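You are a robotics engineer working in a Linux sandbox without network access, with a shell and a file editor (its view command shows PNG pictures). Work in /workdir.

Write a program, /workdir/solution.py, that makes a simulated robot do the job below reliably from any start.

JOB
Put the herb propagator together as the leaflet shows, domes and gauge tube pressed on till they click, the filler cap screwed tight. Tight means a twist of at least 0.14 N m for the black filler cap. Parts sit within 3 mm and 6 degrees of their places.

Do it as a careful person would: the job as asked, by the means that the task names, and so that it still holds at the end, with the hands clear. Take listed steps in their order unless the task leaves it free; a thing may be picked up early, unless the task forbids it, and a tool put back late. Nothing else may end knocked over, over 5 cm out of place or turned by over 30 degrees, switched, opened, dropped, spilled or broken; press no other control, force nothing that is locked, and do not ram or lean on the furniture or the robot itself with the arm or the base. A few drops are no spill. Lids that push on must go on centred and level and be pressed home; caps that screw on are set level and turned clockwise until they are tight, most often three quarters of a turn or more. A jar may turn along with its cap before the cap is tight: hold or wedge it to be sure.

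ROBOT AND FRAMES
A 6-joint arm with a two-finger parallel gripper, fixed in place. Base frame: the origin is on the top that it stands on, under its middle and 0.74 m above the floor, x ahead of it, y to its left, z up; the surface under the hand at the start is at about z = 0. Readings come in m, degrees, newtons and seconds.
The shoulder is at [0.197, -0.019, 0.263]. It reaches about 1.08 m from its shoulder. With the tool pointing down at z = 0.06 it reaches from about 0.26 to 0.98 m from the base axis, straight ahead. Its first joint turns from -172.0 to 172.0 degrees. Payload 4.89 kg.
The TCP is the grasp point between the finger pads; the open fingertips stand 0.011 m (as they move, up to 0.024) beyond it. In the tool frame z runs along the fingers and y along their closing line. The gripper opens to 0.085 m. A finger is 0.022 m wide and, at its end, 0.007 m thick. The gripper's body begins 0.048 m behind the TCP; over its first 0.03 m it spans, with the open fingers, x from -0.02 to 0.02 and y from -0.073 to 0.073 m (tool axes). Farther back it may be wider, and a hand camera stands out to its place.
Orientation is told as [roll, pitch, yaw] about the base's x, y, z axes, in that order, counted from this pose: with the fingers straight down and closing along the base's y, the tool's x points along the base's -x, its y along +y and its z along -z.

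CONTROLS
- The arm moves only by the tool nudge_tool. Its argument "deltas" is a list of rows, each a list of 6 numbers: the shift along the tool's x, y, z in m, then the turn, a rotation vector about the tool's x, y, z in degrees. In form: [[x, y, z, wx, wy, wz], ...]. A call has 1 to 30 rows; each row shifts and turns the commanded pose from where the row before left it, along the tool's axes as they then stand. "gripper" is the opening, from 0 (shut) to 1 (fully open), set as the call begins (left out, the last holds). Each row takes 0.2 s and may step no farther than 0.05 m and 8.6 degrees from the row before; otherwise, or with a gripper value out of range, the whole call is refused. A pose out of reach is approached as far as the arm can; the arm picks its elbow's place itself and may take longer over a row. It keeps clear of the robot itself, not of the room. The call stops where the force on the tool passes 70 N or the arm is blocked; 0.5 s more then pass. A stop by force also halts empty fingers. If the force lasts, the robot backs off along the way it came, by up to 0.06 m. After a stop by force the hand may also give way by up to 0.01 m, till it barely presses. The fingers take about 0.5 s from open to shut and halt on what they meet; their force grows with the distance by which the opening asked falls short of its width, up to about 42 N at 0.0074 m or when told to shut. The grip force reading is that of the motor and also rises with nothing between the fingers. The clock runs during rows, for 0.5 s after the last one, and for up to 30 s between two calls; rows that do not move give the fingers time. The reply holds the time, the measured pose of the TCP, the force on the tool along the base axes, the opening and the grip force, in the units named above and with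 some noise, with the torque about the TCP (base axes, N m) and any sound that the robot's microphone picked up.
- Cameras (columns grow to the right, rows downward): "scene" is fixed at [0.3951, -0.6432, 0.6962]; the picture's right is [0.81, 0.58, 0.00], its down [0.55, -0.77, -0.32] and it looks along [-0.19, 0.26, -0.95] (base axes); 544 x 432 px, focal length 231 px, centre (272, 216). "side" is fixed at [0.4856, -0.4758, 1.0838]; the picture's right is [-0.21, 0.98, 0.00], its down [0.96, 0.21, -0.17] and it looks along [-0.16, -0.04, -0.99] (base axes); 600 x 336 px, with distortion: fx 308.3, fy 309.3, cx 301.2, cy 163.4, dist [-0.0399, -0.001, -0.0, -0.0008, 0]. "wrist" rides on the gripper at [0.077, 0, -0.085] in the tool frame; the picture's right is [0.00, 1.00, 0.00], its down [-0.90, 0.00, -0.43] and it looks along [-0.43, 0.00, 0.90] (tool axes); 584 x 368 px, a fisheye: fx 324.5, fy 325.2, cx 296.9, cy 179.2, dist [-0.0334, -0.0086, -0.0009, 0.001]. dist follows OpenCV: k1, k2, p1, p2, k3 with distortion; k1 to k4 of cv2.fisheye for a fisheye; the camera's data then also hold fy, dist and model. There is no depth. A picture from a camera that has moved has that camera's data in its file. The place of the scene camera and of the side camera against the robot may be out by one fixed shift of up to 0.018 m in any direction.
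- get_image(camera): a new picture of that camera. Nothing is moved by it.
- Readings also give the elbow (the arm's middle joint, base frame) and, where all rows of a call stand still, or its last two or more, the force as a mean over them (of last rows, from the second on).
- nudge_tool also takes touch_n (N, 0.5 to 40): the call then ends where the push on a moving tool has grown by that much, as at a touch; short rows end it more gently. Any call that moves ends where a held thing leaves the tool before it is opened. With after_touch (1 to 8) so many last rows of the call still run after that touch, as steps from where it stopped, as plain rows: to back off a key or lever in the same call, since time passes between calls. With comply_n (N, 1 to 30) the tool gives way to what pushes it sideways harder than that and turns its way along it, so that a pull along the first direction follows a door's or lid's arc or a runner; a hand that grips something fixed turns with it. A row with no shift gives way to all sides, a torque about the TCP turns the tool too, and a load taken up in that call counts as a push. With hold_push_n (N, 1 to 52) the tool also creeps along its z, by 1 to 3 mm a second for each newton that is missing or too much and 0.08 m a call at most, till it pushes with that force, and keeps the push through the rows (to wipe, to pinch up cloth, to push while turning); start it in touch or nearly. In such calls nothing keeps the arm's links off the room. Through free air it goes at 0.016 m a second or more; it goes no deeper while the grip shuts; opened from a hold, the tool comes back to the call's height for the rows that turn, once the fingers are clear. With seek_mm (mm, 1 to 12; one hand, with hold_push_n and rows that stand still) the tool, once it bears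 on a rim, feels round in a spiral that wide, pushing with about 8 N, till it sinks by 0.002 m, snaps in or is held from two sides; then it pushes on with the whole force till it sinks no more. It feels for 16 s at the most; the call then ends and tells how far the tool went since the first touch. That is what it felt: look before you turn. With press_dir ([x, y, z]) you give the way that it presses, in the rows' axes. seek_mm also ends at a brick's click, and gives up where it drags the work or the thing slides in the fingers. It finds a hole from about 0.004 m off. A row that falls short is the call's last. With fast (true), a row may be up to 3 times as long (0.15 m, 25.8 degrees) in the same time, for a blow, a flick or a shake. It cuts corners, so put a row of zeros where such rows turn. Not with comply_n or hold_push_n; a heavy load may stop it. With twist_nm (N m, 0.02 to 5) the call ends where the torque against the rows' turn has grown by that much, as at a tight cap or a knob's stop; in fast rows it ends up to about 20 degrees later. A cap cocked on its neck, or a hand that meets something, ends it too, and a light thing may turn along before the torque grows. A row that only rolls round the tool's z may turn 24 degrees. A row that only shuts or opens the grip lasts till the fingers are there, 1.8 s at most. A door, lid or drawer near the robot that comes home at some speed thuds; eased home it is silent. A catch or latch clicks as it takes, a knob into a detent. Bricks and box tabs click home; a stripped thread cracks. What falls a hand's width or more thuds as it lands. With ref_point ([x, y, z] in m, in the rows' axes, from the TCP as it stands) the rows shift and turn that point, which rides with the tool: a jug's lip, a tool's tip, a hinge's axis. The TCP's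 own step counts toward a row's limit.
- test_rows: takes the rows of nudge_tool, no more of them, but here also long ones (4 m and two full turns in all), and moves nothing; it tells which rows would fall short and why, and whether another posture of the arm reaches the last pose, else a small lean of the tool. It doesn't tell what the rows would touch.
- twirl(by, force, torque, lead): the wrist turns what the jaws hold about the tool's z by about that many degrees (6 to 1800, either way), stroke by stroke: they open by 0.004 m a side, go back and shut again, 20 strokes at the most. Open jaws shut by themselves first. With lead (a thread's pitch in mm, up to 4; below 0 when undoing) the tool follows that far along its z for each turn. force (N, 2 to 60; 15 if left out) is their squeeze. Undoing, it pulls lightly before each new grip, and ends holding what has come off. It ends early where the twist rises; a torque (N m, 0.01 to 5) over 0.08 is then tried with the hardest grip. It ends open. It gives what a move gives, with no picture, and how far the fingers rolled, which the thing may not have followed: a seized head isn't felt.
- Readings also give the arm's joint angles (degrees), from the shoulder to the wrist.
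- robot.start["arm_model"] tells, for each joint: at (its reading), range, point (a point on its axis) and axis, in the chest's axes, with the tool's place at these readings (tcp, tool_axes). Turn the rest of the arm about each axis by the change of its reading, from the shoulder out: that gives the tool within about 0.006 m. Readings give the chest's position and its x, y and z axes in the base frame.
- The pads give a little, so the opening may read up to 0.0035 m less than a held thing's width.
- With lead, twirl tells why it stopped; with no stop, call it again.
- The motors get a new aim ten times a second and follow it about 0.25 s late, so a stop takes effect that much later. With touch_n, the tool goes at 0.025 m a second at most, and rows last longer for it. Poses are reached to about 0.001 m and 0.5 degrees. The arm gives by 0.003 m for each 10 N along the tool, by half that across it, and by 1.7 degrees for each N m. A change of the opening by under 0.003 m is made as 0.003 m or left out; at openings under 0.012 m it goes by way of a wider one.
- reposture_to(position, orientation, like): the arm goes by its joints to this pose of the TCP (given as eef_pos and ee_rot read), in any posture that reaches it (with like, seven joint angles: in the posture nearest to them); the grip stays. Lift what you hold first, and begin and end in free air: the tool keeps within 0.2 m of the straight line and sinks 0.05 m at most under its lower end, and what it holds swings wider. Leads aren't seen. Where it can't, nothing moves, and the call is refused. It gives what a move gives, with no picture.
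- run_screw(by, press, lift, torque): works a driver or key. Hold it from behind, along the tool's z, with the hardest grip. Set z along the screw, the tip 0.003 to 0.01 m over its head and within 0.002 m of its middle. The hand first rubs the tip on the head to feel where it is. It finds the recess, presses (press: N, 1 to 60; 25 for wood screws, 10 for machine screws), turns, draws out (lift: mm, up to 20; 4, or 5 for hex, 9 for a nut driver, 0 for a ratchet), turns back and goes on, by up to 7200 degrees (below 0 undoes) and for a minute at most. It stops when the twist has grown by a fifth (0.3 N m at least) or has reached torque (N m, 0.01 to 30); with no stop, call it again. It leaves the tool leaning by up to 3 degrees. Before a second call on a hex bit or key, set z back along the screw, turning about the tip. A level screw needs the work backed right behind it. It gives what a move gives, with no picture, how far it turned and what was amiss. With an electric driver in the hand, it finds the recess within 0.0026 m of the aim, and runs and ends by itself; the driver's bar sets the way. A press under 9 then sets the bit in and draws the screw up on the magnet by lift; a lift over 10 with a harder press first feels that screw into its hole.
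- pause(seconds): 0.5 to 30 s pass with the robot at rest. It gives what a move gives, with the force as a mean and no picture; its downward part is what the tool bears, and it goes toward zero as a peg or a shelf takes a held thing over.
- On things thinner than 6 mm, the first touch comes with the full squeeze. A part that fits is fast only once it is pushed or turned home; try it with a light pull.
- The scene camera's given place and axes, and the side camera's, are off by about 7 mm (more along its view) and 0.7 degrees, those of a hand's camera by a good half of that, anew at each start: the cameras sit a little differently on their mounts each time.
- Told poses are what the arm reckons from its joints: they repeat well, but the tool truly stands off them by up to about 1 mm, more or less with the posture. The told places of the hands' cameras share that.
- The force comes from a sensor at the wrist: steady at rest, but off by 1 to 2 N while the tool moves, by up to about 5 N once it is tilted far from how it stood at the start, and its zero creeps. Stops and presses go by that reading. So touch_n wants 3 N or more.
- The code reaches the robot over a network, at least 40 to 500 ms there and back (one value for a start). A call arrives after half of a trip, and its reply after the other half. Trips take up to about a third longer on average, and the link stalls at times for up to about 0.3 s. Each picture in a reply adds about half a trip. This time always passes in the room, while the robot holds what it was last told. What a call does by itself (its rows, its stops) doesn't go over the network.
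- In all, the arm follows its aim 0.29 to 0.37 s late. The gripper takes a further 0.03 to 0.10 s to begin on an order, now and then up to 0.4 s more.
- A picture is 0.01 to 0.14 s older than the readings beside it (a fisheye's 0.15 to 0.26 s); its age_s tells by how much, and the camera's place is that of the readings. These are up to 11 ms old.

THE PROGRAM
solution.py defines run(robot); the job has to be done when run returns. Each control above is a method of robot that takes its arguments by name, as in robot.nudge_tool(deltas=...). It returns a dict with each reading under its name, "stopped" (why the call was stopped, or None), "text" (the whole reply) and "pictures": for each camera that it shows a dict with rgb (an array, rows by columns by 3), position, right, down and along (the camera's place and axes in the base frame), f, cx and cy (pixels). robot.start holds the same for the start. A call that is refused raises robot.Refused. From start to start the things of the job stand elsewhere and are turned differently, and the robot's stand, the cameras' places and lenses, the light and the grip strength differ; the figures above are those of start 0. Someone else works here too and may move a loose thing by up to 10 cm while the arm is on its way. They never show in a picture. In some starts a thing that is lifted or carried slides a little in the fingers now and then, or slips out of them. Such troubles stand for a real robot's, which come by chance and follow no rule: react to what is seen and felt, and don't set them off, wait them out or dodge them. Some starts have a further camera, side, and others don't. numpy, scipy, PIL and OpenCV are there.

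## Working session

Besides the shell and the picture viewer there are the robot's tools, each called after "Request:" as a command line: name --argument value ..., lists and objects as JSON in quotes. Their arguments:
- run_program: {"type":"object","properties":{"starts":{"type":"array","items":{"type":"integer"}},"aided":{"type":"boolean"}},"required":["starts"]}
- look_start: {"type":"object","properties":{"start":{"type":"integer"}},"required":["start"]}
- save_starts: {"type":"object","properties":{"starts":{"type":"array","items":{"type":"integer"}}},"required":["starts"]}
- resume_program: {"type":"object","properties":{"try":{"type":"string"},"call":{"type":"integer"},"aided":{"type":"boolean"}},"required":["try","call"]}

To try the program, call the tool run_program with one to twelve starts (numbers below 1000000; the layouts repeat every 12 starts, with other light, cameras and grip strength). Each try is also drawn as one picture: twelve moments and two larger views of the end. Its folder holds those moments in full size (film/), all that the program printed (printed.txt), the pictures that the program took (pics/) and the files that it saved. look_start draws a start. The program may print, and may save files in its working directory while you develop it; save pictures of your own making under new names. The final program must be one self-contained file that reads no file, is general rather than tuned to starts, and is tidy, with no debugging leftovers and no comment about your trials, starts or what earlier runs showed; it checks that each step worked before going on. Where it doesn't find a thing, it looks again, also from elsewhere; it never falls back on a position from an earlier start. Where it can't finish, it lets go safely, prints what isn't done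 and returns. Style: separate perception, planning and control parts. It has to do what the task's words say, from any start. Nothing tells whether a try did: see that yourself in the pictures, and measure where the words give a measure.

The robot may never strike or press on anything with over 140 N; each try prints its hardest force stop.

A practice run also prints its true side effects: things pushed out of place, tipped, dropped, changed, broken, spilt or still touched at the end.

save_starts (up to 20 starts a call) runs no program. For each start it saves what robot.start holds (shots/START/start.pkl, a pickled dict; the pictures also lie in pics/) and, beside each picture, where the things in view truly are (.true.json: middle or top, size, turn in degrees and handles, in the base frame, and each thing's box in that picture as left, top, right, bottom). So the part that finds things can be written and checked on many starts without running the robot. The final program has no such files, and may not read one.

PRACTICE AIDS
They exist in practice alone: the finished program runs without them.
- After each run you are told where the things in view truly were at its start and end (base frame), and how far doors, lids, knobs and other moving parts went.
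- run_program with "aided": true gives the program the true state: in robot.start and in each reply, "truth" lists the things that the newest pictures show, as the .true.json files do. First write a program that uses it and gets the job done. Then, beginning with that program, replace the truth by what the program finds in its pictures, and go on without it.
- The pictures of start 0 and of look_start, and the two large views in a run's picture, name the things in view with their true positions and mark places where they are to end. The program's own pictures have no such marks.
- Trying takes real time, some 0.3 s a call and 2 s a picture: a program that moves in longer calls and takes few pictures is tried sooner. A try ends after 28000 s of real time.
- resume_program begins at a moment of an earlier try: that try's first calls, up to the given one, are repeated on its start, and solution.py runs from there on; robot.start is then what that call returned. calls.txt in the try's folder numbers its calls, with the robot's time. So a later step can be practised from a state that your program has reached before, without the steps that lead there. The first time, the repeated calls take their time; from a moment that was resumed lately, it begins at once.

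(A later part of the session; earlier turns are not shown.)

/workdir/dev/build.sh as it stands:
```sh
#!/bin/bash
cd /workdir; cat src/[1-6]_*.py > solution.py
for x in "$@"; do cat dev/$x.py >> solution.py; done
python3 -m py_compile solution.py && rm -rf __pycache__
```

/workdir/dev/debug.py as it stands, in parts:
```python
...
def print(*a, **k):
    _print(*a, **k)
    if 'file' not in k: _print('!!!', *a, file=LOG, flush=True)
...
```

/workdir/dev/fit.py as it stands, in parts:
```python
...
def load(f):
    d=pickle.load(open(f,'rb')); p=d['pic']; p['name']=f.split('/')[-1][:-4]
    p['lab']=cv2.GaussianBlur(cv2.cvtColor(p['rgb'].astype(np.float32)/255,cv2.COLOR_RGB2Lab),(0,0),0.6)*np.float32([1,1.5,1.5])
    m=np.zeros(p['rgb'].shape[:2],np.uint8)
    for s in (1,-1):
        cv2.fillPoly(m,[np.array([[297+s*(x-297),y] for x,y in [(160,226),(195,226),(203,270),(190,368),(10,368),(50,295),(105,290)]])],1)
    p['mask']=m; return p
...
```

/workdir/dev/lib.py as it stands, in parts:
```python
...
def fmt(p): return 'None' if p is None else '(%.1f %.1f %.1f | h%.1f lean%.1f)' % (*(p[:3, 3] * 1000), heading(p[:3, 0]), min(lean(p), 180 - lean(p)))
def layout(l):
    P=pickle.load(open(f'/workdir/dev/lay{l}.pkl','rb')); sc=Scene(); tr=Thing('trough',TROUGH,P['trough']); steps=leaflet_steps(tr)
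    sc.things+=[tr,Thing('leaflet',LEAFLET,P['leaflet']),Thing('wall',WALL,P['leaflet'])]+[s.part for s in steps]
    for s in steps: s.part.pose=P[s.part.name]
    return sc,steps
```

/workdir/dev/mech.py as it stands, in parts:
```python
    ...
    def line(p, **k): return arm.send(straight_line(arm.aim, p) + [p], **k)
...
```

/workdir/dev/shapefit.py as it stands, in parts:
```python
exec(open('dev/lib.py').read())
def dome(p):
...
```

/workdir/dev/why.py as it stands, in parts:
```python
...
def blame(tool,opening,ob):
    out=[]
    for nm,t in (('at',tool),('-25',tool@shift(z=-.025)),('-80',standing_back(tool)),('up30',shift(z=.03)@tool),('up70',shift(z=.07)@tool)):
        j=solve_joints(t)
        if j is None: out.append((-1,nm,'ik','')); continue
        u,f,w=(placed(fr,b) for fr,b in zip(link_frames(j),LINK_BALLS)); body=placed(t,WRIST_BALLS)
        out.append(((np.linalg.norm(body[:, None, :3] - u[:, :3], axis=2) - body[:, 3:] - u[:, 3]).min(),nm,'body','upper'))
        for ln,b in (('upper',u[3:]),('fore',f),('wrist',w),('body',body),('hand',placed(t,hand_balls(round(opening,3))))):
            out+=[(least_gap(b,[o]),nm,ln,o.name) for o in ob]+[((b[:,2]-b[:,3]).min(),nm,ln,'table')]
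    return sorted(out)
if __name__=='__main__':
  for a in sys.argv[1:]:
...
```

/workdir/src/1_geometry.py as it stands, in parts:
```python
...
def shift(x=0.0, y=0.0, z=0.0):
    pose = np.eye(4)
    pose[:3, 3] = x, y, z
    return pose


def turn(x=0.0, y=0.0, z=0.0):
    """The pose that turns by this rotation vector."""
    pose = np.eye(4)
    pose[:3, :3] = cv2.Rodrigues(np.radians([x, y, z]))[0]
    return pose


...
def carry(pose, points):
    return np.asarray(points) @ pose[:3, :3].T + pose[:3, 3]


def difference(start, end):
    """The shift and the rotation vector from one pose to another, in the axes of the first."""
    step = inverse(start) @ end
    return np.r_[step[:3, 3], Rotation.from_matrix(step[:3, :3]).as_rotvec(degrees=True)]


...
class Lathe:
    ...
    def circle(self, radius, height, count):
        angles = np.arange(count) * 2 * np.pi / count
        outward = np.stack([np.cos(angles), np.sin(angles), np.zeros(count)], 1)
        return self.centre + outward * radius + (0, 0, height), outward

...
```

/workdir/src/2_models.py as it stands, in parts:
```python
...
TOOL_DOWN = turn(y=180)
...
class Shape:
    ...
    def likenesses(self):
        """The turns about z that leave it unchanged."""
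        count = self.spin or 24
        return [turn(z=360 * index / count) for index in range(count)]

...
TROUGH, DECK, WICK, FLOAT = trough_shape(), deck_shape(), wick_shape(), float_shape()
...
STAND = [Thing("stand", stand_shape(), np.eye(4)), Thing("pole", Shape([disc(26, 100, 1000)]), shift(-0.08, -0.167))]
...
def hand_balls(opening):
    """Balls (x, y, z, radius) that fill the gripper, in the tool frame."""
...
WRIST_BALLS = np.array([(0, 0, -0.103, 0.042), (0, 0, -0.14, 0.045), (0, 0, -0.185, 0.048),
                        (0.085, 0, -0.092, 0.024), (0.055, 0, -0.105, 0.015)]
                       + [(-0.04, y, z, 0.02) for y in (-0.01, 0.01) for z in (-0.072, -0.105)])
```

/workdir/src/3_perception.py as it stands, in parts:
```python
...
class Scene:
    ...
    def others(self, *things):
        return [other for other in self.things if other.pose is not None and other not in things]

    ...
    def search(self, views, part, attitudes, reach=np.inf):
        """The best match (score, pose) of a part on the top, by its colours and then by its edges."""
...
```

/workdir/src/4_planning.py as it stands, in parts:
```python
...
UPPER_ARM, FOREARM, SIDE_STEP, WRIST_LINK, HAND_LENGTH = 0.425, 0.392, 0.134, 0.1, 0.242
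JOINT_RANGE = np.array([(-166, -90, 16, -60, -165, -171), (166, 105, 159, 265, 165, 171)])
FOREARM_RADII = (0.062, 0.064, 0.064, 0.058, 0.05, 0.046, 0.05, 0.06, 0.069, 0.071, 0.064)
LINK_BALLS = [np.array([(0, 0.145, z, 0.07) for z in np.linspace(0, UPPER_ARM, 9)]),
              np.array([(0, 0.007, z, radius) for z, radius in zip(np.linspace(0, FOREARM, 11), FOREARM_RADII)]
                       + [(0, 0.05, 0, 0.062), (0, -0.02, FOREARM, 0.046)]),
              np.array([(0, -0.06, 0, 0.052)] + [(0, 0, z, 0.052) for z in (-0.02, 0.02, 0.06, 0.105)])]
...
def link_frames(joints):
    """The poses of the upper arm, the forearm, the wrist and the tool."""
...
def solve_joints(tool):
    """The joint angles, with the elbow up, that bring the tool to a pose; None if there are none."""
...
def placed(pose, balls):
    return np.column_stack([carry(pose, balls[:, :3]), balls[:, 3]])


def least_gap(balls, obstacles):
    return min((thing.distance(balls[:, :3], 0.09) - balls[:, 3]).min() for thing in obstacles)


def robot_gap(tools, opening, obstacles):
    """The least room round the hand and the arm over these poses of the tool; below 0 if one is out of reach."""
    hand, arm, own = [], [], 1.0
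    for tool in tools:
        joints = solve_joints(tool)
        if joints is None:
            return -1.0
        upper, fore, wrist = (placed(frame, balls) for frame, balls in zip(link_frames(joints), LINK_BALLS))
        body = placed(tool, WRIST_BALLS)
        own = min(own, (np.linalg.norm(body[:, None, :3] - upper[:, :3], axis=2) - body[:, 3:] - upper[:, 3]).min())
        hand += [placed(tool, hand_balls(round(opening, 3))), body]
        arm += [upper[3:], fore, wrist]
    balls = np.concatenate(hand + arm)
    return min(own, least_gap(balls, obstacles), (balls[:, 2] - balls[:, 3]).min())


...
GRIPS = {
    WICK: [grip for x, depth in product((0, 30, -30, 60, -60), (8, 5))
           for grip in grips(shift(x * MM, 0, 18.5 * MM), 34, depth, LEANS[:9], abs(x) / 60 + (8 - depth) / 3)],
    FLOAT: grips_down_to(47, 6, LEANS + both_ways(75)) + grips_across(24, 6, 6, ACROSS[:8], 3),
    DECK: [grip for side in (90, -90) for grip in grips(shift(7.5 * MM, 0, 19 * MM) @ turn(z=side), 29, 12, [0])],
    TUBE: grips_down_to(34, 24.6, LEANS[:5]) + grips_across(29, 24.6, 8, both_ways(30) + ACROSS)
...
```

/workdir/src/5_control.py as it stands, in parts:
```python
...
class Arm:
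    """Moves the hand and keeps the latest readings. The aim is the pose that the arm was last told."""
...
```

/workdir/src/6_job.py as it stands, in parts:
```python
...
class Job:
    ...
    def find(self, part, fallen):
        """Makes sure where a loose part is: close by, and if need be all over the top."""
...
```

Request:
resume_program --try "runs/017_start2" --call 26

```text
start 2: the program ran to its end; ended at 78 s after 2 calls; force stops 0; side effects: none; picture: runs/018_start2/film.png
truly, at the start (base frame, m): green herb trough middle [0.145, 0.555, 0.035], turned 88.0 degrees; felt wick bar middle [-0.041, 0.275, 0.009], turned 102.0 degrees; red float middle [0.093, 0.773, 0.034], turned 158.0 degrees; cream pot deck middle [0.006, 0.531, 0.01], turned 80.0 degrees; orange basil pot middle [0.183, 0.298, 0.033], turned 104.0 degrees; yellow thyme pot middle [0.247, 0.161, 0.033], turned -100.0 degrees; blue mint pot middle [0.314, 0.408, 0.033], turned 93.0 degrees; clear dome middle [0.012, 0.804, 0.031], turned 168.0 degrees; clear dome middle [0.248, 0.696, 0.031], turned 177.0 degrees; clear dome middle [0.3, 0.601, 0.031], turned 100.0 degrees; clear gauge tube middle [0.092, 0.945, 0.013], turned -1.0 degrees; black filler cap middle [0.277, 0.777, 0.008], turned -114.0 degrees
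truly, at the end (base frame, m): green herb trough middle [0.145, 0.555, 0.035], turned 88.0 degrees; felt wick bar middle [-0.036, 0.277, 0.009], turned 97.0 degrees; red float middle [0.093, 0.773, 0.034], turned 158.0 degrees; cream pot deck middle [0.006, 0.531, 0.01], turned 80.0 degrees; orange basil pot middle [0.183, 0.298, 0.033], turned 104.0 degrees; yellow thyme pot middle [0.247, 0.161, 0.033], turned -100.0 degrees; blue mint pot middle [0.314, 0.408, 0.033], turned 93.0 degrees; clear dome middle [0.012, 0.804, 0.031], turned 168.0 degrees; clear dome middle [0.248, 0.696, 0.031], turned 177.0 degrees; clear dome middle [0.3, 0.601, 0.031], turned 100.0 degrees; clear gauge tube middle [0.092, 0.945, 0.013], turned -1.0 degrees; black filler cap middle [0.277, 0.777, 0.008], turned -114.0 degrees; herb propagator leaflet middle [-0.211, 0.619, 0.133], turned 91.0 degrees
t: 74.6
eef_pos: [-0.0216, 0.3222, 0.129]
ee_rot: [0.1, 0.2, 99.3]
contact_force: [0.1, 0.0, 0.3]
ft_torque: [-0.01, 0.01, -0.02]
width: 0.0
finger_force: 22.5
joint angles: [80.4, -3.7, 0.0, 147.3, 143.4, 89.9, -18.8]
elbow: [0.0479, -0.026, 0.6871]
joints allow a turn about the tool's z of: [190.0, -150.0]
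chest position: [0.0001, 0.0001, 0.263]
chest axes: [[1.0, 0.0, 0.0], [0.0, 1.0, 0.0], [0.0, 0.0, 1.0]]
stopped in row 6: the held thing left the tool; the commanded pose is now the measured one
the arm stopped on its way (out of reach)
t: 75.9
eef_pos: [-0.0217, 0.3225, 0.1779]
ee_rot: [0.0, 0.0, 99.3]
contact_force: [-0.5, 0.5, -0.8]
ft_torque: [-0.08, -0.06, -0.04]
width: 0.0
finger_force: 22.8
joint angles: [80.4, -12.3, 0.0, 143.5, 131.2, 90.0, -18.8]
elbow: [0.0378, -0.0881, 0.6781]
out of reach, approached as far as the arm can: row 2 (row 2: the arm would meet the robot's body; short by 0.031 m and 0.0 degrees)
joints allow a turn about the tool's z of: [190.0, -150.0]
chest position: [0.0001, 0.0001, 0.263]
chest axes: [[1.0, 0.0, 0.0], [0.0, 1.0, 0.0], [0.0, 0.0, 1.0]]
the arm stopped on its way (out of reach)
t: 77.7
eef_pos: [-0.0217, 0.3225, 0.1778]
ee_rot: [0.1, 0.0, 99.3]
contact_force: [-0.6, 0.5, -0.8]
ft_torque: [-0.08, -0.07, -0.05]
width: 0.0853
finger_force: 0.1
joint angles: [80.4, -12.3, 0.0, 143.5, 131.2, 90.0, -18.8]
elbow: [0.0378, -0.0881, 0.6781]
out of reach, approached as far as the arm can: row 1 (row 1: the arm would meet the robot's body; short by 0.04 m and 0.0 degrees)
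joints allow a turn about the tool's z of: [190.0, -150.0]
chest position: [0.0001, 0.0001, 0.263]
chest axes: [[1.0, 0.0, 0.0], [0.0, 1.0, 0.0], [0.0, 0.0, 1.0]]
```

```bash
cd /workdir && tail -16 runs/016_start6/calls.txt | tr '\n' ';'; cat > dev/probe.py <<'EOF'
def run(robot):
    print(robot.start['text'])
EOF
dev/build.sh probe
```

```text
318 786.2 s get_image;319 788.6 s nudge_tool;320 788.9 s get_image;321 791.3 s nudge_tool;322 793.0 s nudge_tool;323 810.6 s nudge_tool;324 812.4 s nudge_tool;325 814.0 s nudge_tool;326 817.3 s nudge_tool;327 819.1 s nudge_tool;328 820.9 s nudge_tool;329 823.9 s nudge_tool;330 825.7 s nudge_tool;331 827.5 s nudge_tool;332 830.4 s nudge_tool;333 832.2 s nudge_tool;
```

Request:
resume_program --try "runs/016_start6" --call 333

```text
start 6: the program ran to its end; ended at 832 s after 0 calls; force stops 0; side effects: gr dome2 is still touched; picture: runs/019_start6/film.png
truly, at the start (base frame, m): green herb trough middle [0.548, -0.108, 0.035], turned -152.0 degrees; felt wick bar middle [0.778, -0.499, 0.009], turned 82.0 degrees; red float middle [0.3, -0.383, 0.034], turned -127.0 degrees; cream pot deck middle [0.572, -0.34, 0.01], turned -170.0 degrees; orange basil pot middle [0.921, -0.357, 0.033], turned 12.0 degrees; yellow thyme pot middle [0.778, -0.105, 0.033], turned 14.0 degrees; blue mint pot middle [0.897, -0.207, 0.033], turned 112.0 degrees; clear dome middle [0.284, -0.104, 0.031], turned 15.0 degrees; clear dome middle [0.24, -0.297, 0.031], turned -153.0 degrees; clear dome middle [0.142, -0.276, 0.031], turned -44.0 degrees; clear gauge tube middle [0.38, -0.301, 0.013], turned 74.0 degrees; black filler cap middle [0.201, -0.122, 0.008], turned -73.0 degrees; herb propagator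 leaflet middle [0.52, -0.564, 0.133], turned -180.0 degrees
truly, at the end (base frame, m): green herb trough middle [0.548, -0.109, 0.035], turned -152.0 degrees; felt wick bar middle [0.548, -0.109, 0.015], turned -152.0 degrees; red float middle [0.428, -0.172, 0.04], turned -114.0 degrees; cream pot deck middle [0.524, -0.123, 0.056], turned -152.0 degrees; orange basil pot middle [0.613, -0.077, 0.058], turned 38.0 degrees; yellow thyme pot middle [0.55, -0.109, 0.058], turned 12.0 degrees; blue mint pot middle [0.459, 0.002, 0.074], turned 138.0 degrees; clear dome middle [0.55, -0.109, 0.103], turned 17.0 degrees; clear dome middle [0.613, -0.077, 0.103], turned -93.0 degrees; clear dome middle [0.461, 0.001, 0.119], turned 53.0 degrees; clear gauge tube middle [0.429, -0.173, 0.076], turned 102.0 degrees; black filler cap middle [0.671, -0.044, 0.065], turned 121.0 degrees
t: 832.2
eef_pos: [0.4637, -0.0005, 0.1618]
ee_rot: [0.2, 2.7, -15.0]
contact_force: [-0.1, -0.5, -1.3]
mean force: [-0.59, -0.28, -0.88]
ft_torque: [0.06, 0.0, -0.04]
width: 0.0135
finger_force: 31.7
joint angles: [-19.4, 2.3, 0.0, 133.1, 132.8, 90.0, -4.4]
elbow: [0.079, 0.0012, 0.6881]
joints allow a turn about the tool's z of: [180.0, -170.0]
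chest position: [-0.0, 0.0001, 0.263]
chest axes: [[1.0, 0.0, 0.0], [0.0, 1.0, 0.0], [0.0, 0.0, 1.0]]
```

```bash
cd /workdir && cat > dev/probe.py <<'EOF'
import pickle
def run(robot):
    arm=Arm(robot); j0=solve_joints(arm.pose); rng=np.random.default_rng(1); out=[]
    for k in range(400):
        b=rng.uniform(-112,165); safe=np.array([b,15,100,115,90,0.])
        while True:
            r=rng.uniform(.12,.45); a=np.radians(b+rng.uniform(0,60))
            t=shift(.06+r*np.cos(a),r*np.sin(a),rng.uniform(.02,.4))@turn(z=rng.uniform(0,360))@turn(y=rng.choice([0,0,20,45,70]))@turn(z=rng.uniform(0,360))@TOOL_DOWN
            j=solve_joints(t)
            if j is not None and abs(j[0]-b)<45: break
        js=[j0+(safe-j0)*s/8 for s in range(1,9)]+[safe+(j-safe)*(s/22)**.6 for s in range(1,23)]
        ps=[link_frames(x)[-1] for x in js]
        try: txt=robot.test_rows(deltas=[difference(a,b).tolist() for a,b in zip([arm.aim]+ps,ps)])['text']
        except robot.Refused as e: txt='REFUSED '+str(e)
        out.append((js,txt))
    pickle.dump(out,open('probe.pkl','wb'))
EOF
dev/build.sh probe
```

```text
(no output)
```

Request:
run_program --starts '[6]' --aided true

```text
start 6: the program ran to its end; ended at 147 s after 400 calls; force stops 0; side effects: none; picture: runs/020_start6/film.png
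truly, at the start (base frame, m): green herb trough middle [0.548, -0.108, 0.035], turned -152.0 degrees; felt wick bar middle [0.778, -0.499, 0.009], turned 82.0 degrees; red float middle [0.3, -0.383, 0.034], turned -127.0 degrees; cream pot deck middle [0.572, -0.34, 0.01], turned -170.0 degrees; orange basil pot middle [0.921, -0.357, 0.033], turned 12.0 degrees; yellow thyme pot middle [0.778, -0.105, 0.033], turned 14.0 degrees; blue mint pot middle [0.897, -0.207, 0.033], turned 112.0 degrees; clear dome middle [0.284, -0.104, 0.031], turned 15.0 degrees; clear dome middle [0.24, -0.297, 0.031], turned -153.0 degrees; clear dome middle [0.142, -0.276, 0.031], turned -44.0 degrees; clear gauge tube middle [0.38, -0.301, 0.013], turned 74.0 degrees; black filler cap middle [0.201, -0.122, 0.008], turned -73.0 degrees; herb propagator leaflet middle [0.52, -0.564, 0.133], turned -180.0 degrees
truly, at the end (base frame, m): green herb trough middle [0.548, -0.108, 0.035], turned -152.0 degrees; felt wick bar middle [0.778, -0.499, 0.009], turned 82.0 degrees; red float middle [0.3, -0.383, 0.034], turned -127.0 degrees; cream pot deck middle [0.572, -0.34, 0.01], turned -170.0 degrees; orange basil pot middle [0.921, -0.357, 0.033], turned 12.0 degrees; yellow thyme pot middle [0.778, -0.105, 0.033], turned 14.0 degrees; blue mint pot middle [0.897, -0.207, 0.033], turned 112.0 degrees; clear dome middle [0.284, -0.104, 0.031], turned 15.0 degrees; clear dome middle [0.24, -0.297, 0.031], turned -153.0 degrees; clear dome middle [0.142, -0.276, 0.031], turned -44.0 degrees; clear gauge tube middle [0.38, -0.301, 0.013], turned 74.0 degrees; black filler cap middle [0.201, -0.122, 0.008], turned -73.0 degrees; herb propagator leaflet middle [0.52, -0.564, 0.133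], turned -180.0 degrees
```

```bash
cd /workdir; python3 - <<'EOF'
import pickle,re,collections
o=pickle.load(open('runs/020_start6/probe.pkl','rb'))
c=collections.Counter(re.sub(r'[\d.]+','N',t)[:150] for _,t in o)
for k,v in c.most_common(12): print(v,repr(k))
print([t for _,t in o if 'body' in t][0])
EOF
```

```text
262 'every row is in reach'
40 "would fall short: row N, N, N, N, N, N, N, N, N, N, N, N, N, N, N, N, N, N, N, N, N, N, N (row N: the arm would meet the robot's body; short by N m an"
13 "would fall short: row N, N, N, N, N, N, N, N, N, N, N, N, N, N, N, N, N, N, N, N, N, N, N, N (row N: the arm would meet the robot's body; short by N m"
11 "would fall short: row N, N, N, N, N, N, N, N, N, N, N, N, N (row N: the arm would meet the robot's body; short by N m and N degrees; no clear posture "
6 "would fall short: row N, N (row N: the arm would meet the robot's body; short by N m and N degrees; no clear posture reaches the last pose from here; "
6 "would fall short: row N, N, N, N, N, N, N (row N: the arm would meet the robot's body; short by N m and N degrees; no clear posture reaches the last p"
6 "would fall short: row N, N, N, N, N, N, N, N, N, N, N, N, N, N, N, N, N, N, N (row N: the arm would meet the robot's body; short by N m and N degrees;"
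5 "would fall short: row N (row N: the arm would meet the robot's body; short by N m and N degrees; no clear posture reaches the last pose from here; it "
4 "would fall short: row N, N, N, N, N, N (row N: the arm would meet the robot's body; short by N m and N degrees; no clear posture reaches the last pose"
4 "would fall short: row N, N, N, N, N, N, N, N, N, N, N, N, N, N (row N: the arm would meet the robot's body; short by N m and N degrees; no clear postu"
4 "would fall short: row N, N, N, N, N, N, N, N, N, N, N, N, N, N, N, N, N, N, N, N, N, N (row N: the arm would meet the robot's body; short by N m and N"
4 "would fall short: row N, N, N, N, N, N, N, N, N, N, N, N, N, N, N, N, N, N, N, N (row N: the arm would meet the robot's body; short by N m and N degre"
would fall short: row 13, 14, 15, 16, 17, 18, 19, 20, 21, 22, 23, 24, 25, 26, 27, 28, 29, 30 (row 13: the arm would meet the robot's body; short by 0.014 m and 5.0 degrees; another posture of the arm reaches the last pose)
```

```bash
cd /workdir && cat > dev/t.py <<'EOF'
exec(open('dev/lib.py').read()); import re
o=pickle.load(open('runs/020_start6/probe.pkl','rb'))
def gaps(j):
    fr=link_frames(j); tool=fr[-1]; u,f,w=(placed(a,b) for a,b in zip(fr,LINK_BALLS)); body=placed(tool,WRIST_BALLS); hand=placed(tool,hand_balls(.085)); out={}
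    bb=lambda a,b:(np.linalg.norm(a[:,None,:3]-b[:,:3],axis=2)-a[:,3:]-b[:,3]).min()
    out['body-upper']=bb(body,u); out['hand-upper']=bb(hand,u); out['body-fore']=bb(np.vstack([body[3:],hand]),f)+.01; out['wrist-upper']=bb(w,u)
    for ln,b in (('upper',u[3:]),('fore',f),('wrist',w),('body',body),('hand',hand)):
        for ob in STAND: out[ln+'-'+ob.name]=least_gap(b,[ob])
    return out
bad={};good={}
for js,t in o:
    m=re.search(r'short: row (\d+)',t); k=int(m[1])-1 if m else 30
    if k<30:
        g=gaps(js[k]); n=min(g,key=g.get); bad.setdefault(n,[]).append((round(1000*g[n]),js[k].round().astype(int).tolist(),t[t.find(':',25)+2:][:22]))
    for j in js[6:k]:
        g=gaps(j); n=min(g,key=g.get); good.setdefault(n,[]).append(round(1000*g[n]))
for n in set(bad)|set(good):
    b=sorted(bad.get(n,[]),reverse=True); print(n,'passes down to',sorted(good.get(n,[]))[:3],'fails',len(b),[x[0] for x in b[:14]]); 
    for x in b[:3]: print('     ',x)
EOF
python3 dev/t.py
```

```text
body-fore passes down to [-9, -8, -8] fails 3 [10, 10, -9]
      (10, [39, 5, 119, 90, 149, 67], 'the arm would meet the')
      (10, [-61, 35, 137, 187, 149, -126], 'the arm would meet the')
      (-9, [127, 26, 110, 92, 144, -54], 'the arm would meet the')
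upper-stand passes down to [20, 20, 20] fails 0 []
body-upper passes down to [8, 13, 13] fails 4 [7, 6, 2, 0]
      (7, [-58, -41, 156, 115, 90, -15], 'the arm would meet the')
      (6, [-118, -45, 157, 113, 90, -27], 'the arm would meet the')
      (2, [-99, -66, 146, 80, 90, 21], 'the arm would meet the')
fore-pole passes down to [-16, -12, -11] fails 31 [30, 9, 7, 4, 3, 1, 0, 0, -1, -1, -1, -1, -2, -3]
      (30, [127, 23, 104, 102, 93, 46], 'the arm would meet the')
      (9, [-104, -10, 152, 85, 57, 6], 'the arm would meet the')
      (7, [56, -17, 118, 101, 90, -43], 'the arm would meet the')
fore-stand passes down to [-10, -8, -1] fails 1 [21]
      (21, [54, 49, 156, 214, 133, -83], 'the arm would meet the')
body-stand passes down to [0, 11, 45] fails 1 [-13]
      (-13, [-83, 26, 143, 137, 119, -139], 'the arm would meet the')
upper-pole passes down to [-1, 2, 2] fails 95 [25, 23, 20, 18, 16, 15, 14, 12, 12, 11, 11, 10, 8, 8]
      (25, [126, 18, 140, 158, 90, 105], 'the arm would meet the')
      (23, [126, 17, 98, 62, 127, -71], 'the arm would meet the')
      (20, [127, 16, 122, 138, 90, 67], 'the arm would meet the')
hand-stand passes down to [1, 2, 9] fails 1 [-7]
      (-7, [109, 11, 152, 136, 122, -57], 'the arm would meet the')
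body-pole passes down to [42, 42, 42] fails 0 []
wrist-pole passes down to [38, 38, 38] fails 0 []
wrist-upper passes down to [14, 16, 20] fails 0 []
wrist-stand passes down to [-11, 0, 11] fails 1 [-21]
      (-21, [114, 59, 140, 247, 146, -128], 'the arm would meet the')
hand-upper passes down to [17, 28, 35] fails 1 [6]
      (6, [42, -1, 137, 67, 89, -1], 'the arm would meet the')
```

```bash
cd /workdir && cat > dev/t.py <<'EOF'
exec(open('dev/lib.py').read())
import matplotlib
EOF
python3 dev/t.py 2>&1 | tail -1; cat > dev/plan_view.py <<'EOF'
exec(open('dev/lib.py').read())
def draw(things,S=420,extra=()):
    im=np.full((int(2.1*S),int(1.5*S),3),255,np.uint8); P=lambda p:np.stack([(p[...,0]+.45)*S,(1.05-p[...,1])*S],-1).round().astype(np.int32)
    for t in things:
        if t.name=='wall': c=carry(t.pose,[(-.21,-1,0),(-.21,1,0)]); cv2.line(im,*map(tuple,P(c).tolist()),(0,0,0),2); continue
        for so in t.shape.solids: cv2.polylines(im,[cv2.convexHull(P(carry(t.pose,so.corners)))],True,(0,0,200) if t.shape in GRIPS else (0,100,0),1)
        cv2.putText(im,t.name[:4],tuple((P(t.middle)+(12,0)).tolist()),0,.35,(0,0,0))
    for b in extra: cv2.circle(im,tuple(P(b[:3]).tolist()),int(b[3]*S),(255,120,0),1)
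    return im
if __name__=='__main__':
    ims=[draw(layout(int(l))[0].things) for l in sys.argv[1:]]; cv2.imwrite('/tmp/a.png',np.hstack(ims))
EOF
python3 dev/plan_view.py 7 8 4; ls shots/8/pics shots/20/pics
```

```text
ModuleNotFoundError: No module named 'matplotlib'
shots/20/pics:
000_scene.json
000_scene.png
000_scene.true.json
000_side.json
000_side.png
000_side.true.json
000_wrist.json
000_wrist.png
000_wrist.true.json

shots/8/pics:
000_scene.json
000_scene.png
000_scene.true.json
000_side.json
000_side.png
000_side.true.json
000_wrist.json
000_wrist.png
000_wrist.true.json
```

View /tmp/a.png

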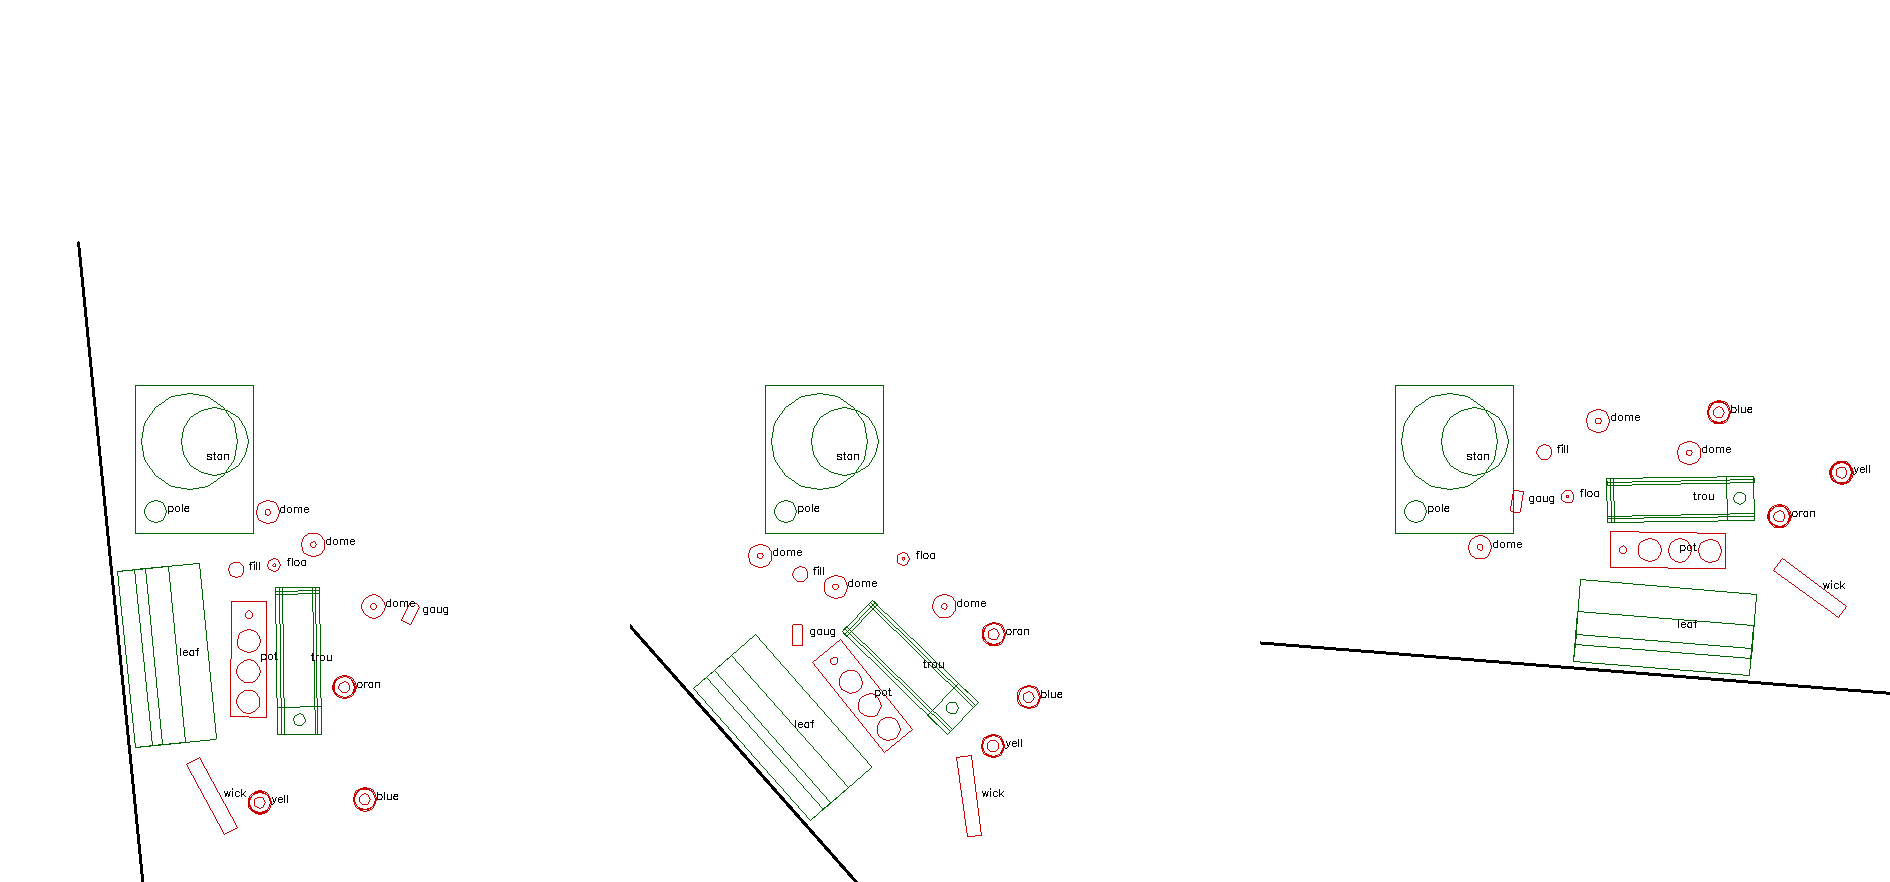

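```bash
cd /workdir && python3 - <<'EOF'
s=open('src/4_planning.py').read()
def rep(a,b):
    global s
    assert s.count(a)==1,a
    s=s.replace(a,b)
rep("JOINT_RANGE = np.array([(-166, -90, 16, -60, -165, -171), (166, 105, 159, 265, 165, 171)])","JOINT_RANGE = np.array([(-166, -90, 16, -60, 15, -171), (116, 105, 159, 265, 165, 171)])")
rep("(0, 0.145, z, 0.07) for z","(0, 0.145, z, 0.078) for z")
rep('''        own = min(own, (np.linalg.norm(body[:, None, :3] - upper[:, :3], axis=2) - body[:, 3:] - upper[:, 3]).min())
''','''        own = min(own, gap_between(body, upper), gap_between(body[3:], fore) - 0.002)
''')
rep('''def robot_gap(''','''def gap_between(balls, others):
    return (np.linalg.norm(balls[:, None, :3] - others[:, :3], axis=2) - balls[:, 3:] - others[:, 3]).min()


def robot_gap(''')
open('src/4_planning.py','w').write(s)
s=open('dev/why.py').read()
rep(",('up30',shift(z=.03)@tool),('up70',shift(z=.07)@tool)","")
rep(">62",">80")
open('dev/why.py','w').write(s)
EOF
python3 dev/why.py 7:wick 8:tube "8:dome of the blue" 8:cap; cat > dev/t.py <<'EOF'
exec(open('dev/why.py').read().split("if __name__")[0])
sc,steps=layout(7); p=steps[0].part; ob=sc.others(p); print(fmt(p.pose),fmt([t for t in ob if t.name=='leaflet'][0].pose))
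for i,g in enumerate(GRIPS[WICK]):
    for lk in p.shape.likenesses[:1]:
        tool=p.pose@lk@g.pose; j=solve_joints(tool)
        if j is not None and i%18<9: print(i,fmt(tool),j.round(),[(round(1000*x[0]),*x[1:]) for x in blame(tool,.052,ob)[:2]])
EOF
python3 dev/t.py; grep -h "leaflet" runs/007_start7/*.txt | head -3 | cut -c1-200
```

```text
7:wick (53.3 -844.4 0.0 | h118.2 lean0.0) 128
    81 (81.7 -897.3 36.9 | h-61.8 lean0.0) [(-4, 'at', 'fore', 'leaflet'), (8, '-25', 'fore', 'leaflet'), (12, 'at', 'hand', 'yellow pot')]
    63 (81.7 -897.3 36.9 | h118.2 lean0.0) [(-4, 'at', 'fore', 'leaflet'), (8, '-25', 'fore', 'leaflet'), (12, 'at', 'hand', 'yellow pot')]
    54 (81.7 -897.3 33.9 | h118.2 lean0.0) [(-5, 'at', 'fore', 'leaflet'), (7, '-25', 'fore', 'leaflet'), (10, 'at', 'hand', 'yellow pot')]
    72 (81.7 -897.3 33.9 | h-61.8 lean0.0) [(-5, 'at', 'fore', 'leaflet'), (7, '-25', 'fore', 'leaflet'), (10, 'at', 'hand', 'yellow pot')]
    10 (54.8 -847.2 36.6 | h118.2 lean10.0) [(-5, 'at', 'fore', 'leaflet'), (11, '-25', 'fore', 'leaflet'), (13, '-25', 'upper', 'leaflet')]
8:tube (-52.1 -485.2 12.3 | h90.6 lean90.0) 297
    35 (-43.3 -461.1 28.0 | h-179.4 lean30.0) [(8, 'at', 'hand', 'table'), (10, 'at', 'body', 'trough'), (18, '-25', 'body', 'trough')]
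    32 (-46.7 -470.4 33.0 | h82.1 lean33.2) [(2, 'at', 'hand', 'table'), (18, '-25', 'fore', 'pole'), (18, 'at', 'fore', 'pole')]
    33 (-47.0 -477.9 31.5 | h76.1 lean46.9) [(2, 'at', 'hand', 'table'), (19, '-25', 'hand', 'table'), (19, 'at', 'body', 'leaflet')]
    18 (-47.5 -466.7 30.1 | h82.1 lean33.2) [(-1, 'at', 'hand', 'table'), (17, '-25', 'fore', 'pole'), (18, 'at', 'fore', 'pole')]
    19 (-47.9 -472.9 28.6 | h76.1 lean46.9) [(-1, 'at', 'hand', 'table'), (16, '-25', 'hand', 'table'), (20, 'at', 'body', 'leaflet')]
8:dome of the blue (-141.1 -272.5 0.0 | h0.0 lean0.0) 294
    20 (-131.7 -281.9 27.7 | h135.0 lean60.0) [(4, 'at', 'fore', 'pole'), (5, '-25', 'fore', 'pole'), (9, 'at', 'body', 'table')]
    3 (-145.8 -273.8 79.3 | h-165.0 lean20.0) [(0, 'at', 'fore', 'pole'), (0, '-25', 'fore', 'pole'), (3, '-80', 'fore', 'pole')]
    4 (-145.8 -273.8 79.3 | h15.0 lean20.0) [(0, 'at', 'fore', 'pole'), (0, '-25', 'fore', 'pole'), (3, '-80', 'fore', 'pole')]
    20 (-129.6 -279.2 27.7 | h150.0 lean60.0) [(-1, 'at', 'fore', 'pole'), (9, 'at', 'body', 'table'), (10, 'at', 'hand', 'table')]
    12 (-133.6 -280.1 33.8 | h135.0 lean60.0) [(-1, 'at', 'fore', 'pole'), (0, '-25', 'fore', 'pole'), (13, '-80', 'fore', 'pole')]
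8:cap (-45.6 -316.0 0.0 | h-0.0 lean0.0) 188
    8 (-35.4 -316.0 29.2 | h-0.0 lean45.0) [(5, 'at', 'body', 'dome of the yellow pot'), (5, '-25', 'hand', 'dome of the yellow pot'), (7, 'at', 'hand', 'table')]
    10 (-45.6 -328.9 26.1 | h90.0 lean60.0) [(0, 'at', 'hand', 'dome of the yellow pot'), (7, 'at', 'hand', 'table'), (7, 'at', 'body', 'table')]
    7 (-40.5 -324.7 29.2 | h120.0 lean45.0) [(-1, 'at', 'hand', 'dome of the yellow pot'), (0, '-25', 'hand', 'dome of the yellow pot'), (3, 'at', 'fore', 'pole')]
    8 (-40.5 -324.7 29.2 | h-60.0 lean45.0) [(-1, '-25', 'body', 'trough'), (-1, 'at', 'hand', 'dome of the yellow pot'), (0, '-25', 'hand', 'dome of the yellow pot')]
    8 (-35.8 -318.6 29.2 | h-15.0 lean45.0) [(-4, 'at', 'body', 'dome of the yellow pot'), (7, 'at', 'hand', 'table'), (9, '-25', 'body', 'trough')]
(53.3 -844.4 0.0 | h118.2 lean0.0) (44.4 -499.2 0.0 | h5.7 lean0.0)
0 (53.3 -844.4 33.9 | h-61.8 lean0.0) [-100.   64.   52.  116.   90.  142.] [(-33, 'at', 'fore', 'leaflet'), (-16, '-25', 'fore', 'leaflet')]
1 (52.1 -842.0 33.6 | h-61.8 lean10.0) [-102.   60.   63.  131.   84.  141.] [(-51, 'at', 'fore', 'leaflet'), (-39, '-25', 'fore', 'leaflet')]
2 (54.6 -846.7 33.6 | h-61.8 lean10.0) [-98.  71.  37.  99.  96. 144.] [(-7, 'at', 'fore', 'leaflet'), (9, '-25', 'fore', 'leaflet')]
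4 (50.9 -839.7 33.0 | h-61.8 lean20.0) [-104.   58.   72.  145.   77.  140.] [(-64, '-25', 'fore', 'leaflet'), (-60, 'at', 'fore', 'leaflet')]
6 (49.7 -837.6 31.8 | h-61.8 lean30.0) [-106.   58.   79.  159.   70.  140.] [(-91, 'at', 'fore', 'leaflet'), (-69, '-25', 'fore', 'leaflet')]
7 (48.2 -834.8 29.4 | h-61.8 lean45.0) [-109.   61.   84.  180.   59.  143.] [(-99, 'at', 'fore', 'leaflet'), (-95, '-25', 'fore', 'leaflet')]
18 (39.2 -817.9 33.9 | h-61.8 lean0.0) [-101.   60.   60.  120.   90.  141.] [(-39, 'at', 'fore', 'leaflet'), (-21, '-25', 'fore', 'leaflet')]
19 (37.9 -815.6 33.6 | h-61.8 lean10.0) [-103.   57.   70.  135.   83.  139.] [(-58, 'at', 'fore', 'leaflet'), (-43, '-25', 'fore', 'leaflet')]
20 (40.4 -820.3 33.6 | h-61.8 lean10.0) [-99.  66.  47. 105.  96. 143.] [(-19, 'at', 'fore', 'leaflet'), (0, '-25', 'fore', 'leaflet')]
21 (41.7 -822.6 33.0 | h-61.8 lean20.0) [-97.  74.  29.  87. 101. 146.] [(-1000, '-80', 'ik', ''), (0, 'at', 'fore', 'leaflet')]
22 (36.7 -813.3 33.0 | h-61.8 lean20.0) [-105.   55.   78.  148.   76.  138.] [(-65, 'at', 'fore', 'leaflet'), (-60, '-25', 'fore', 'leaflet')]
24 (35.5 -811.2 31.8 | h-61.8 lean30.0) [-107.   56.   84.  162.   69.  138.] [(-90, 'at', 'fore', 'leaflet'), (-68, '-25', 'fore', 'leaflet')]
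25 (34.0 -808.3 29.4 | h-61.8 lean45.0) [-111.   59.   89.  182.   58.  141.] [(-92, 'at', 'fore', 'leaflet'), (-89, '-25', 'fore', 'leaflet')]
36 (67.5 -870.8 33.9 | h-61.8 lean0.0) [-98.  69.  43. 111.  90. 143.] [(-16, 'at', 'fore', 'leaflet'), (-1, '-25', 'fore', 'leaflet')]
37 (66.2 -868.5 33.6 | h-61.8 lean10.0) [-100.   64.   56.  127.   84.  142.] [(-47, 'at', 'fore', 'leaflet'), (-33, '-25', 'fore', 'leaflet')]
38 (68.8 -873.2 33.6 | h-61.8 lean10.0) [-97.  78.  22.  92.  96. 146.] [(-1000, '-80', 'ik', ''), (8, 'at', 'fore', 'leaflet')]
40 (65.0 -866.2 33.0 | h-61.8 lean20.0) [-102.   61.   66.  142.   77.  141.] [(-64, 'at', 'fore', 'leaflet'), (-58, '-25', 'fore', 'leaflet')]
42 (63.9 -864.0 31.8 | h-61.8 lean30.0) [-104.   61.   73.  156.   70.  142.] [(-85, 'at', 'fore', 'leaflet'), (-71, '-25', 'fore', 'leaflet')]
43 (62.4 -861.2 29.4 | h-61.8 lean45.0) [-107.   63.   79.  177.   60.  144.] [(-102, '-25', 'fore', 'leaflet'), (-101, 'at', 'fore', 'leaflet')]
54 (25.0 -791.5 33.9 | h-61.8 lean0.0) [-102.   57.   67.  124.   90.  140.] [(-46, 'at', 'fore', 'leaflet'), (-25, '-25', 'fore', 'leaflet')]
55 (23.7 -789.1 33.6 | h-61.8 lean10.0) [-105.   54.   76.  138.   83.  138.] [(-65, 'at', 'fore', 'leaflet'), (-44, '-25', 'fore', 'leaflet')]
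56 (26.3 -793.8 33.6 | h-61.8 lean10.0) [-100.   61.   56.  110.   96.  142.] [(-30, 'at', 'fore', 'leaflet'), (-10, '-25', 'fore', 'leaflet')]
57 (27.5 -796.1 33.0 | h-61.8 lean20.0) [-98.  68.  42.  94. 102. 145.] [(-11, 'at', 'fore', 'leaflet'), (6, '-25', 'fore', 'leaflet')]
58 (22.5 -786.9 33.0 | h-61.8 lean20.0) [-107.   53.   84.  151.   76.  137.] [(-70, 'at', 'fore', 'leaflet'), (-54, '-25', 'fore', 'leaflet')]
59 (28.6 -798.3 31.8 | h-61.8 lean30.0) [-97.  79.  20.  73. 107. 149.] [(-1000, '-25', 'ik', ''), (-1000, '-80', 'ik', '')]
60 (21.4 -784.7 31.8 | h-61.8 lean30.0) [-109.   53.   89.  164.   68.  137.] [(-86, 'at', 'fore', 'leaflet'), (-67, '-25', 'fore', 'leaflet')]
61 (19.9 -781.9 29.4 | h-61.8 lean45.0) [-113.   57.   94.  184.   57.  139.] [(-86, 'at', 'fore', 'leaflet'), (-83, '-25', 'fore', 'leaflet')]
72 (81.7 -897.3 33.9 | h-61.8 lean0.0) [-97.  74.  31. 105.  90. 145.] [(-5, 'at', 'fore', 'leaflet'), (7, '-25', 'fore', 'leaflet')]
73 (80.4 -894.9 33.6 | h-61.8 lean10.0) [-99.  68.  47. 123.  84. 143.] [(-32, 'at', 'fore', 'leaflet'), (-24, '-25', 'fore', 'leaflet')]
76 (79.2 -892.6 33.0 | h-61.8 lean20.0) [-101.   64.   58.  139.   78.  143.] [(-61, 'at', 'fore', 'leaflet'), (-51, '-25', 'fore', 'leaflet')]
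78 (78.0 -890.5 31.8 | h-61.8 lean30.0) [-103.   64.   66.  153.   71.  143.] [(-77, 'at', 'fore', 'leaflet'), (-71, '-25', 'fore', 'leaflet')]
79 (76.5 -887.7 29.4 | h-61.8 lean45.0) [-105.   66.   73.  175.   61.  146.] [(-97, '-25', 'fore', 'leaflet'), (-95, 'at', 'fore', 'leaflet')]
```

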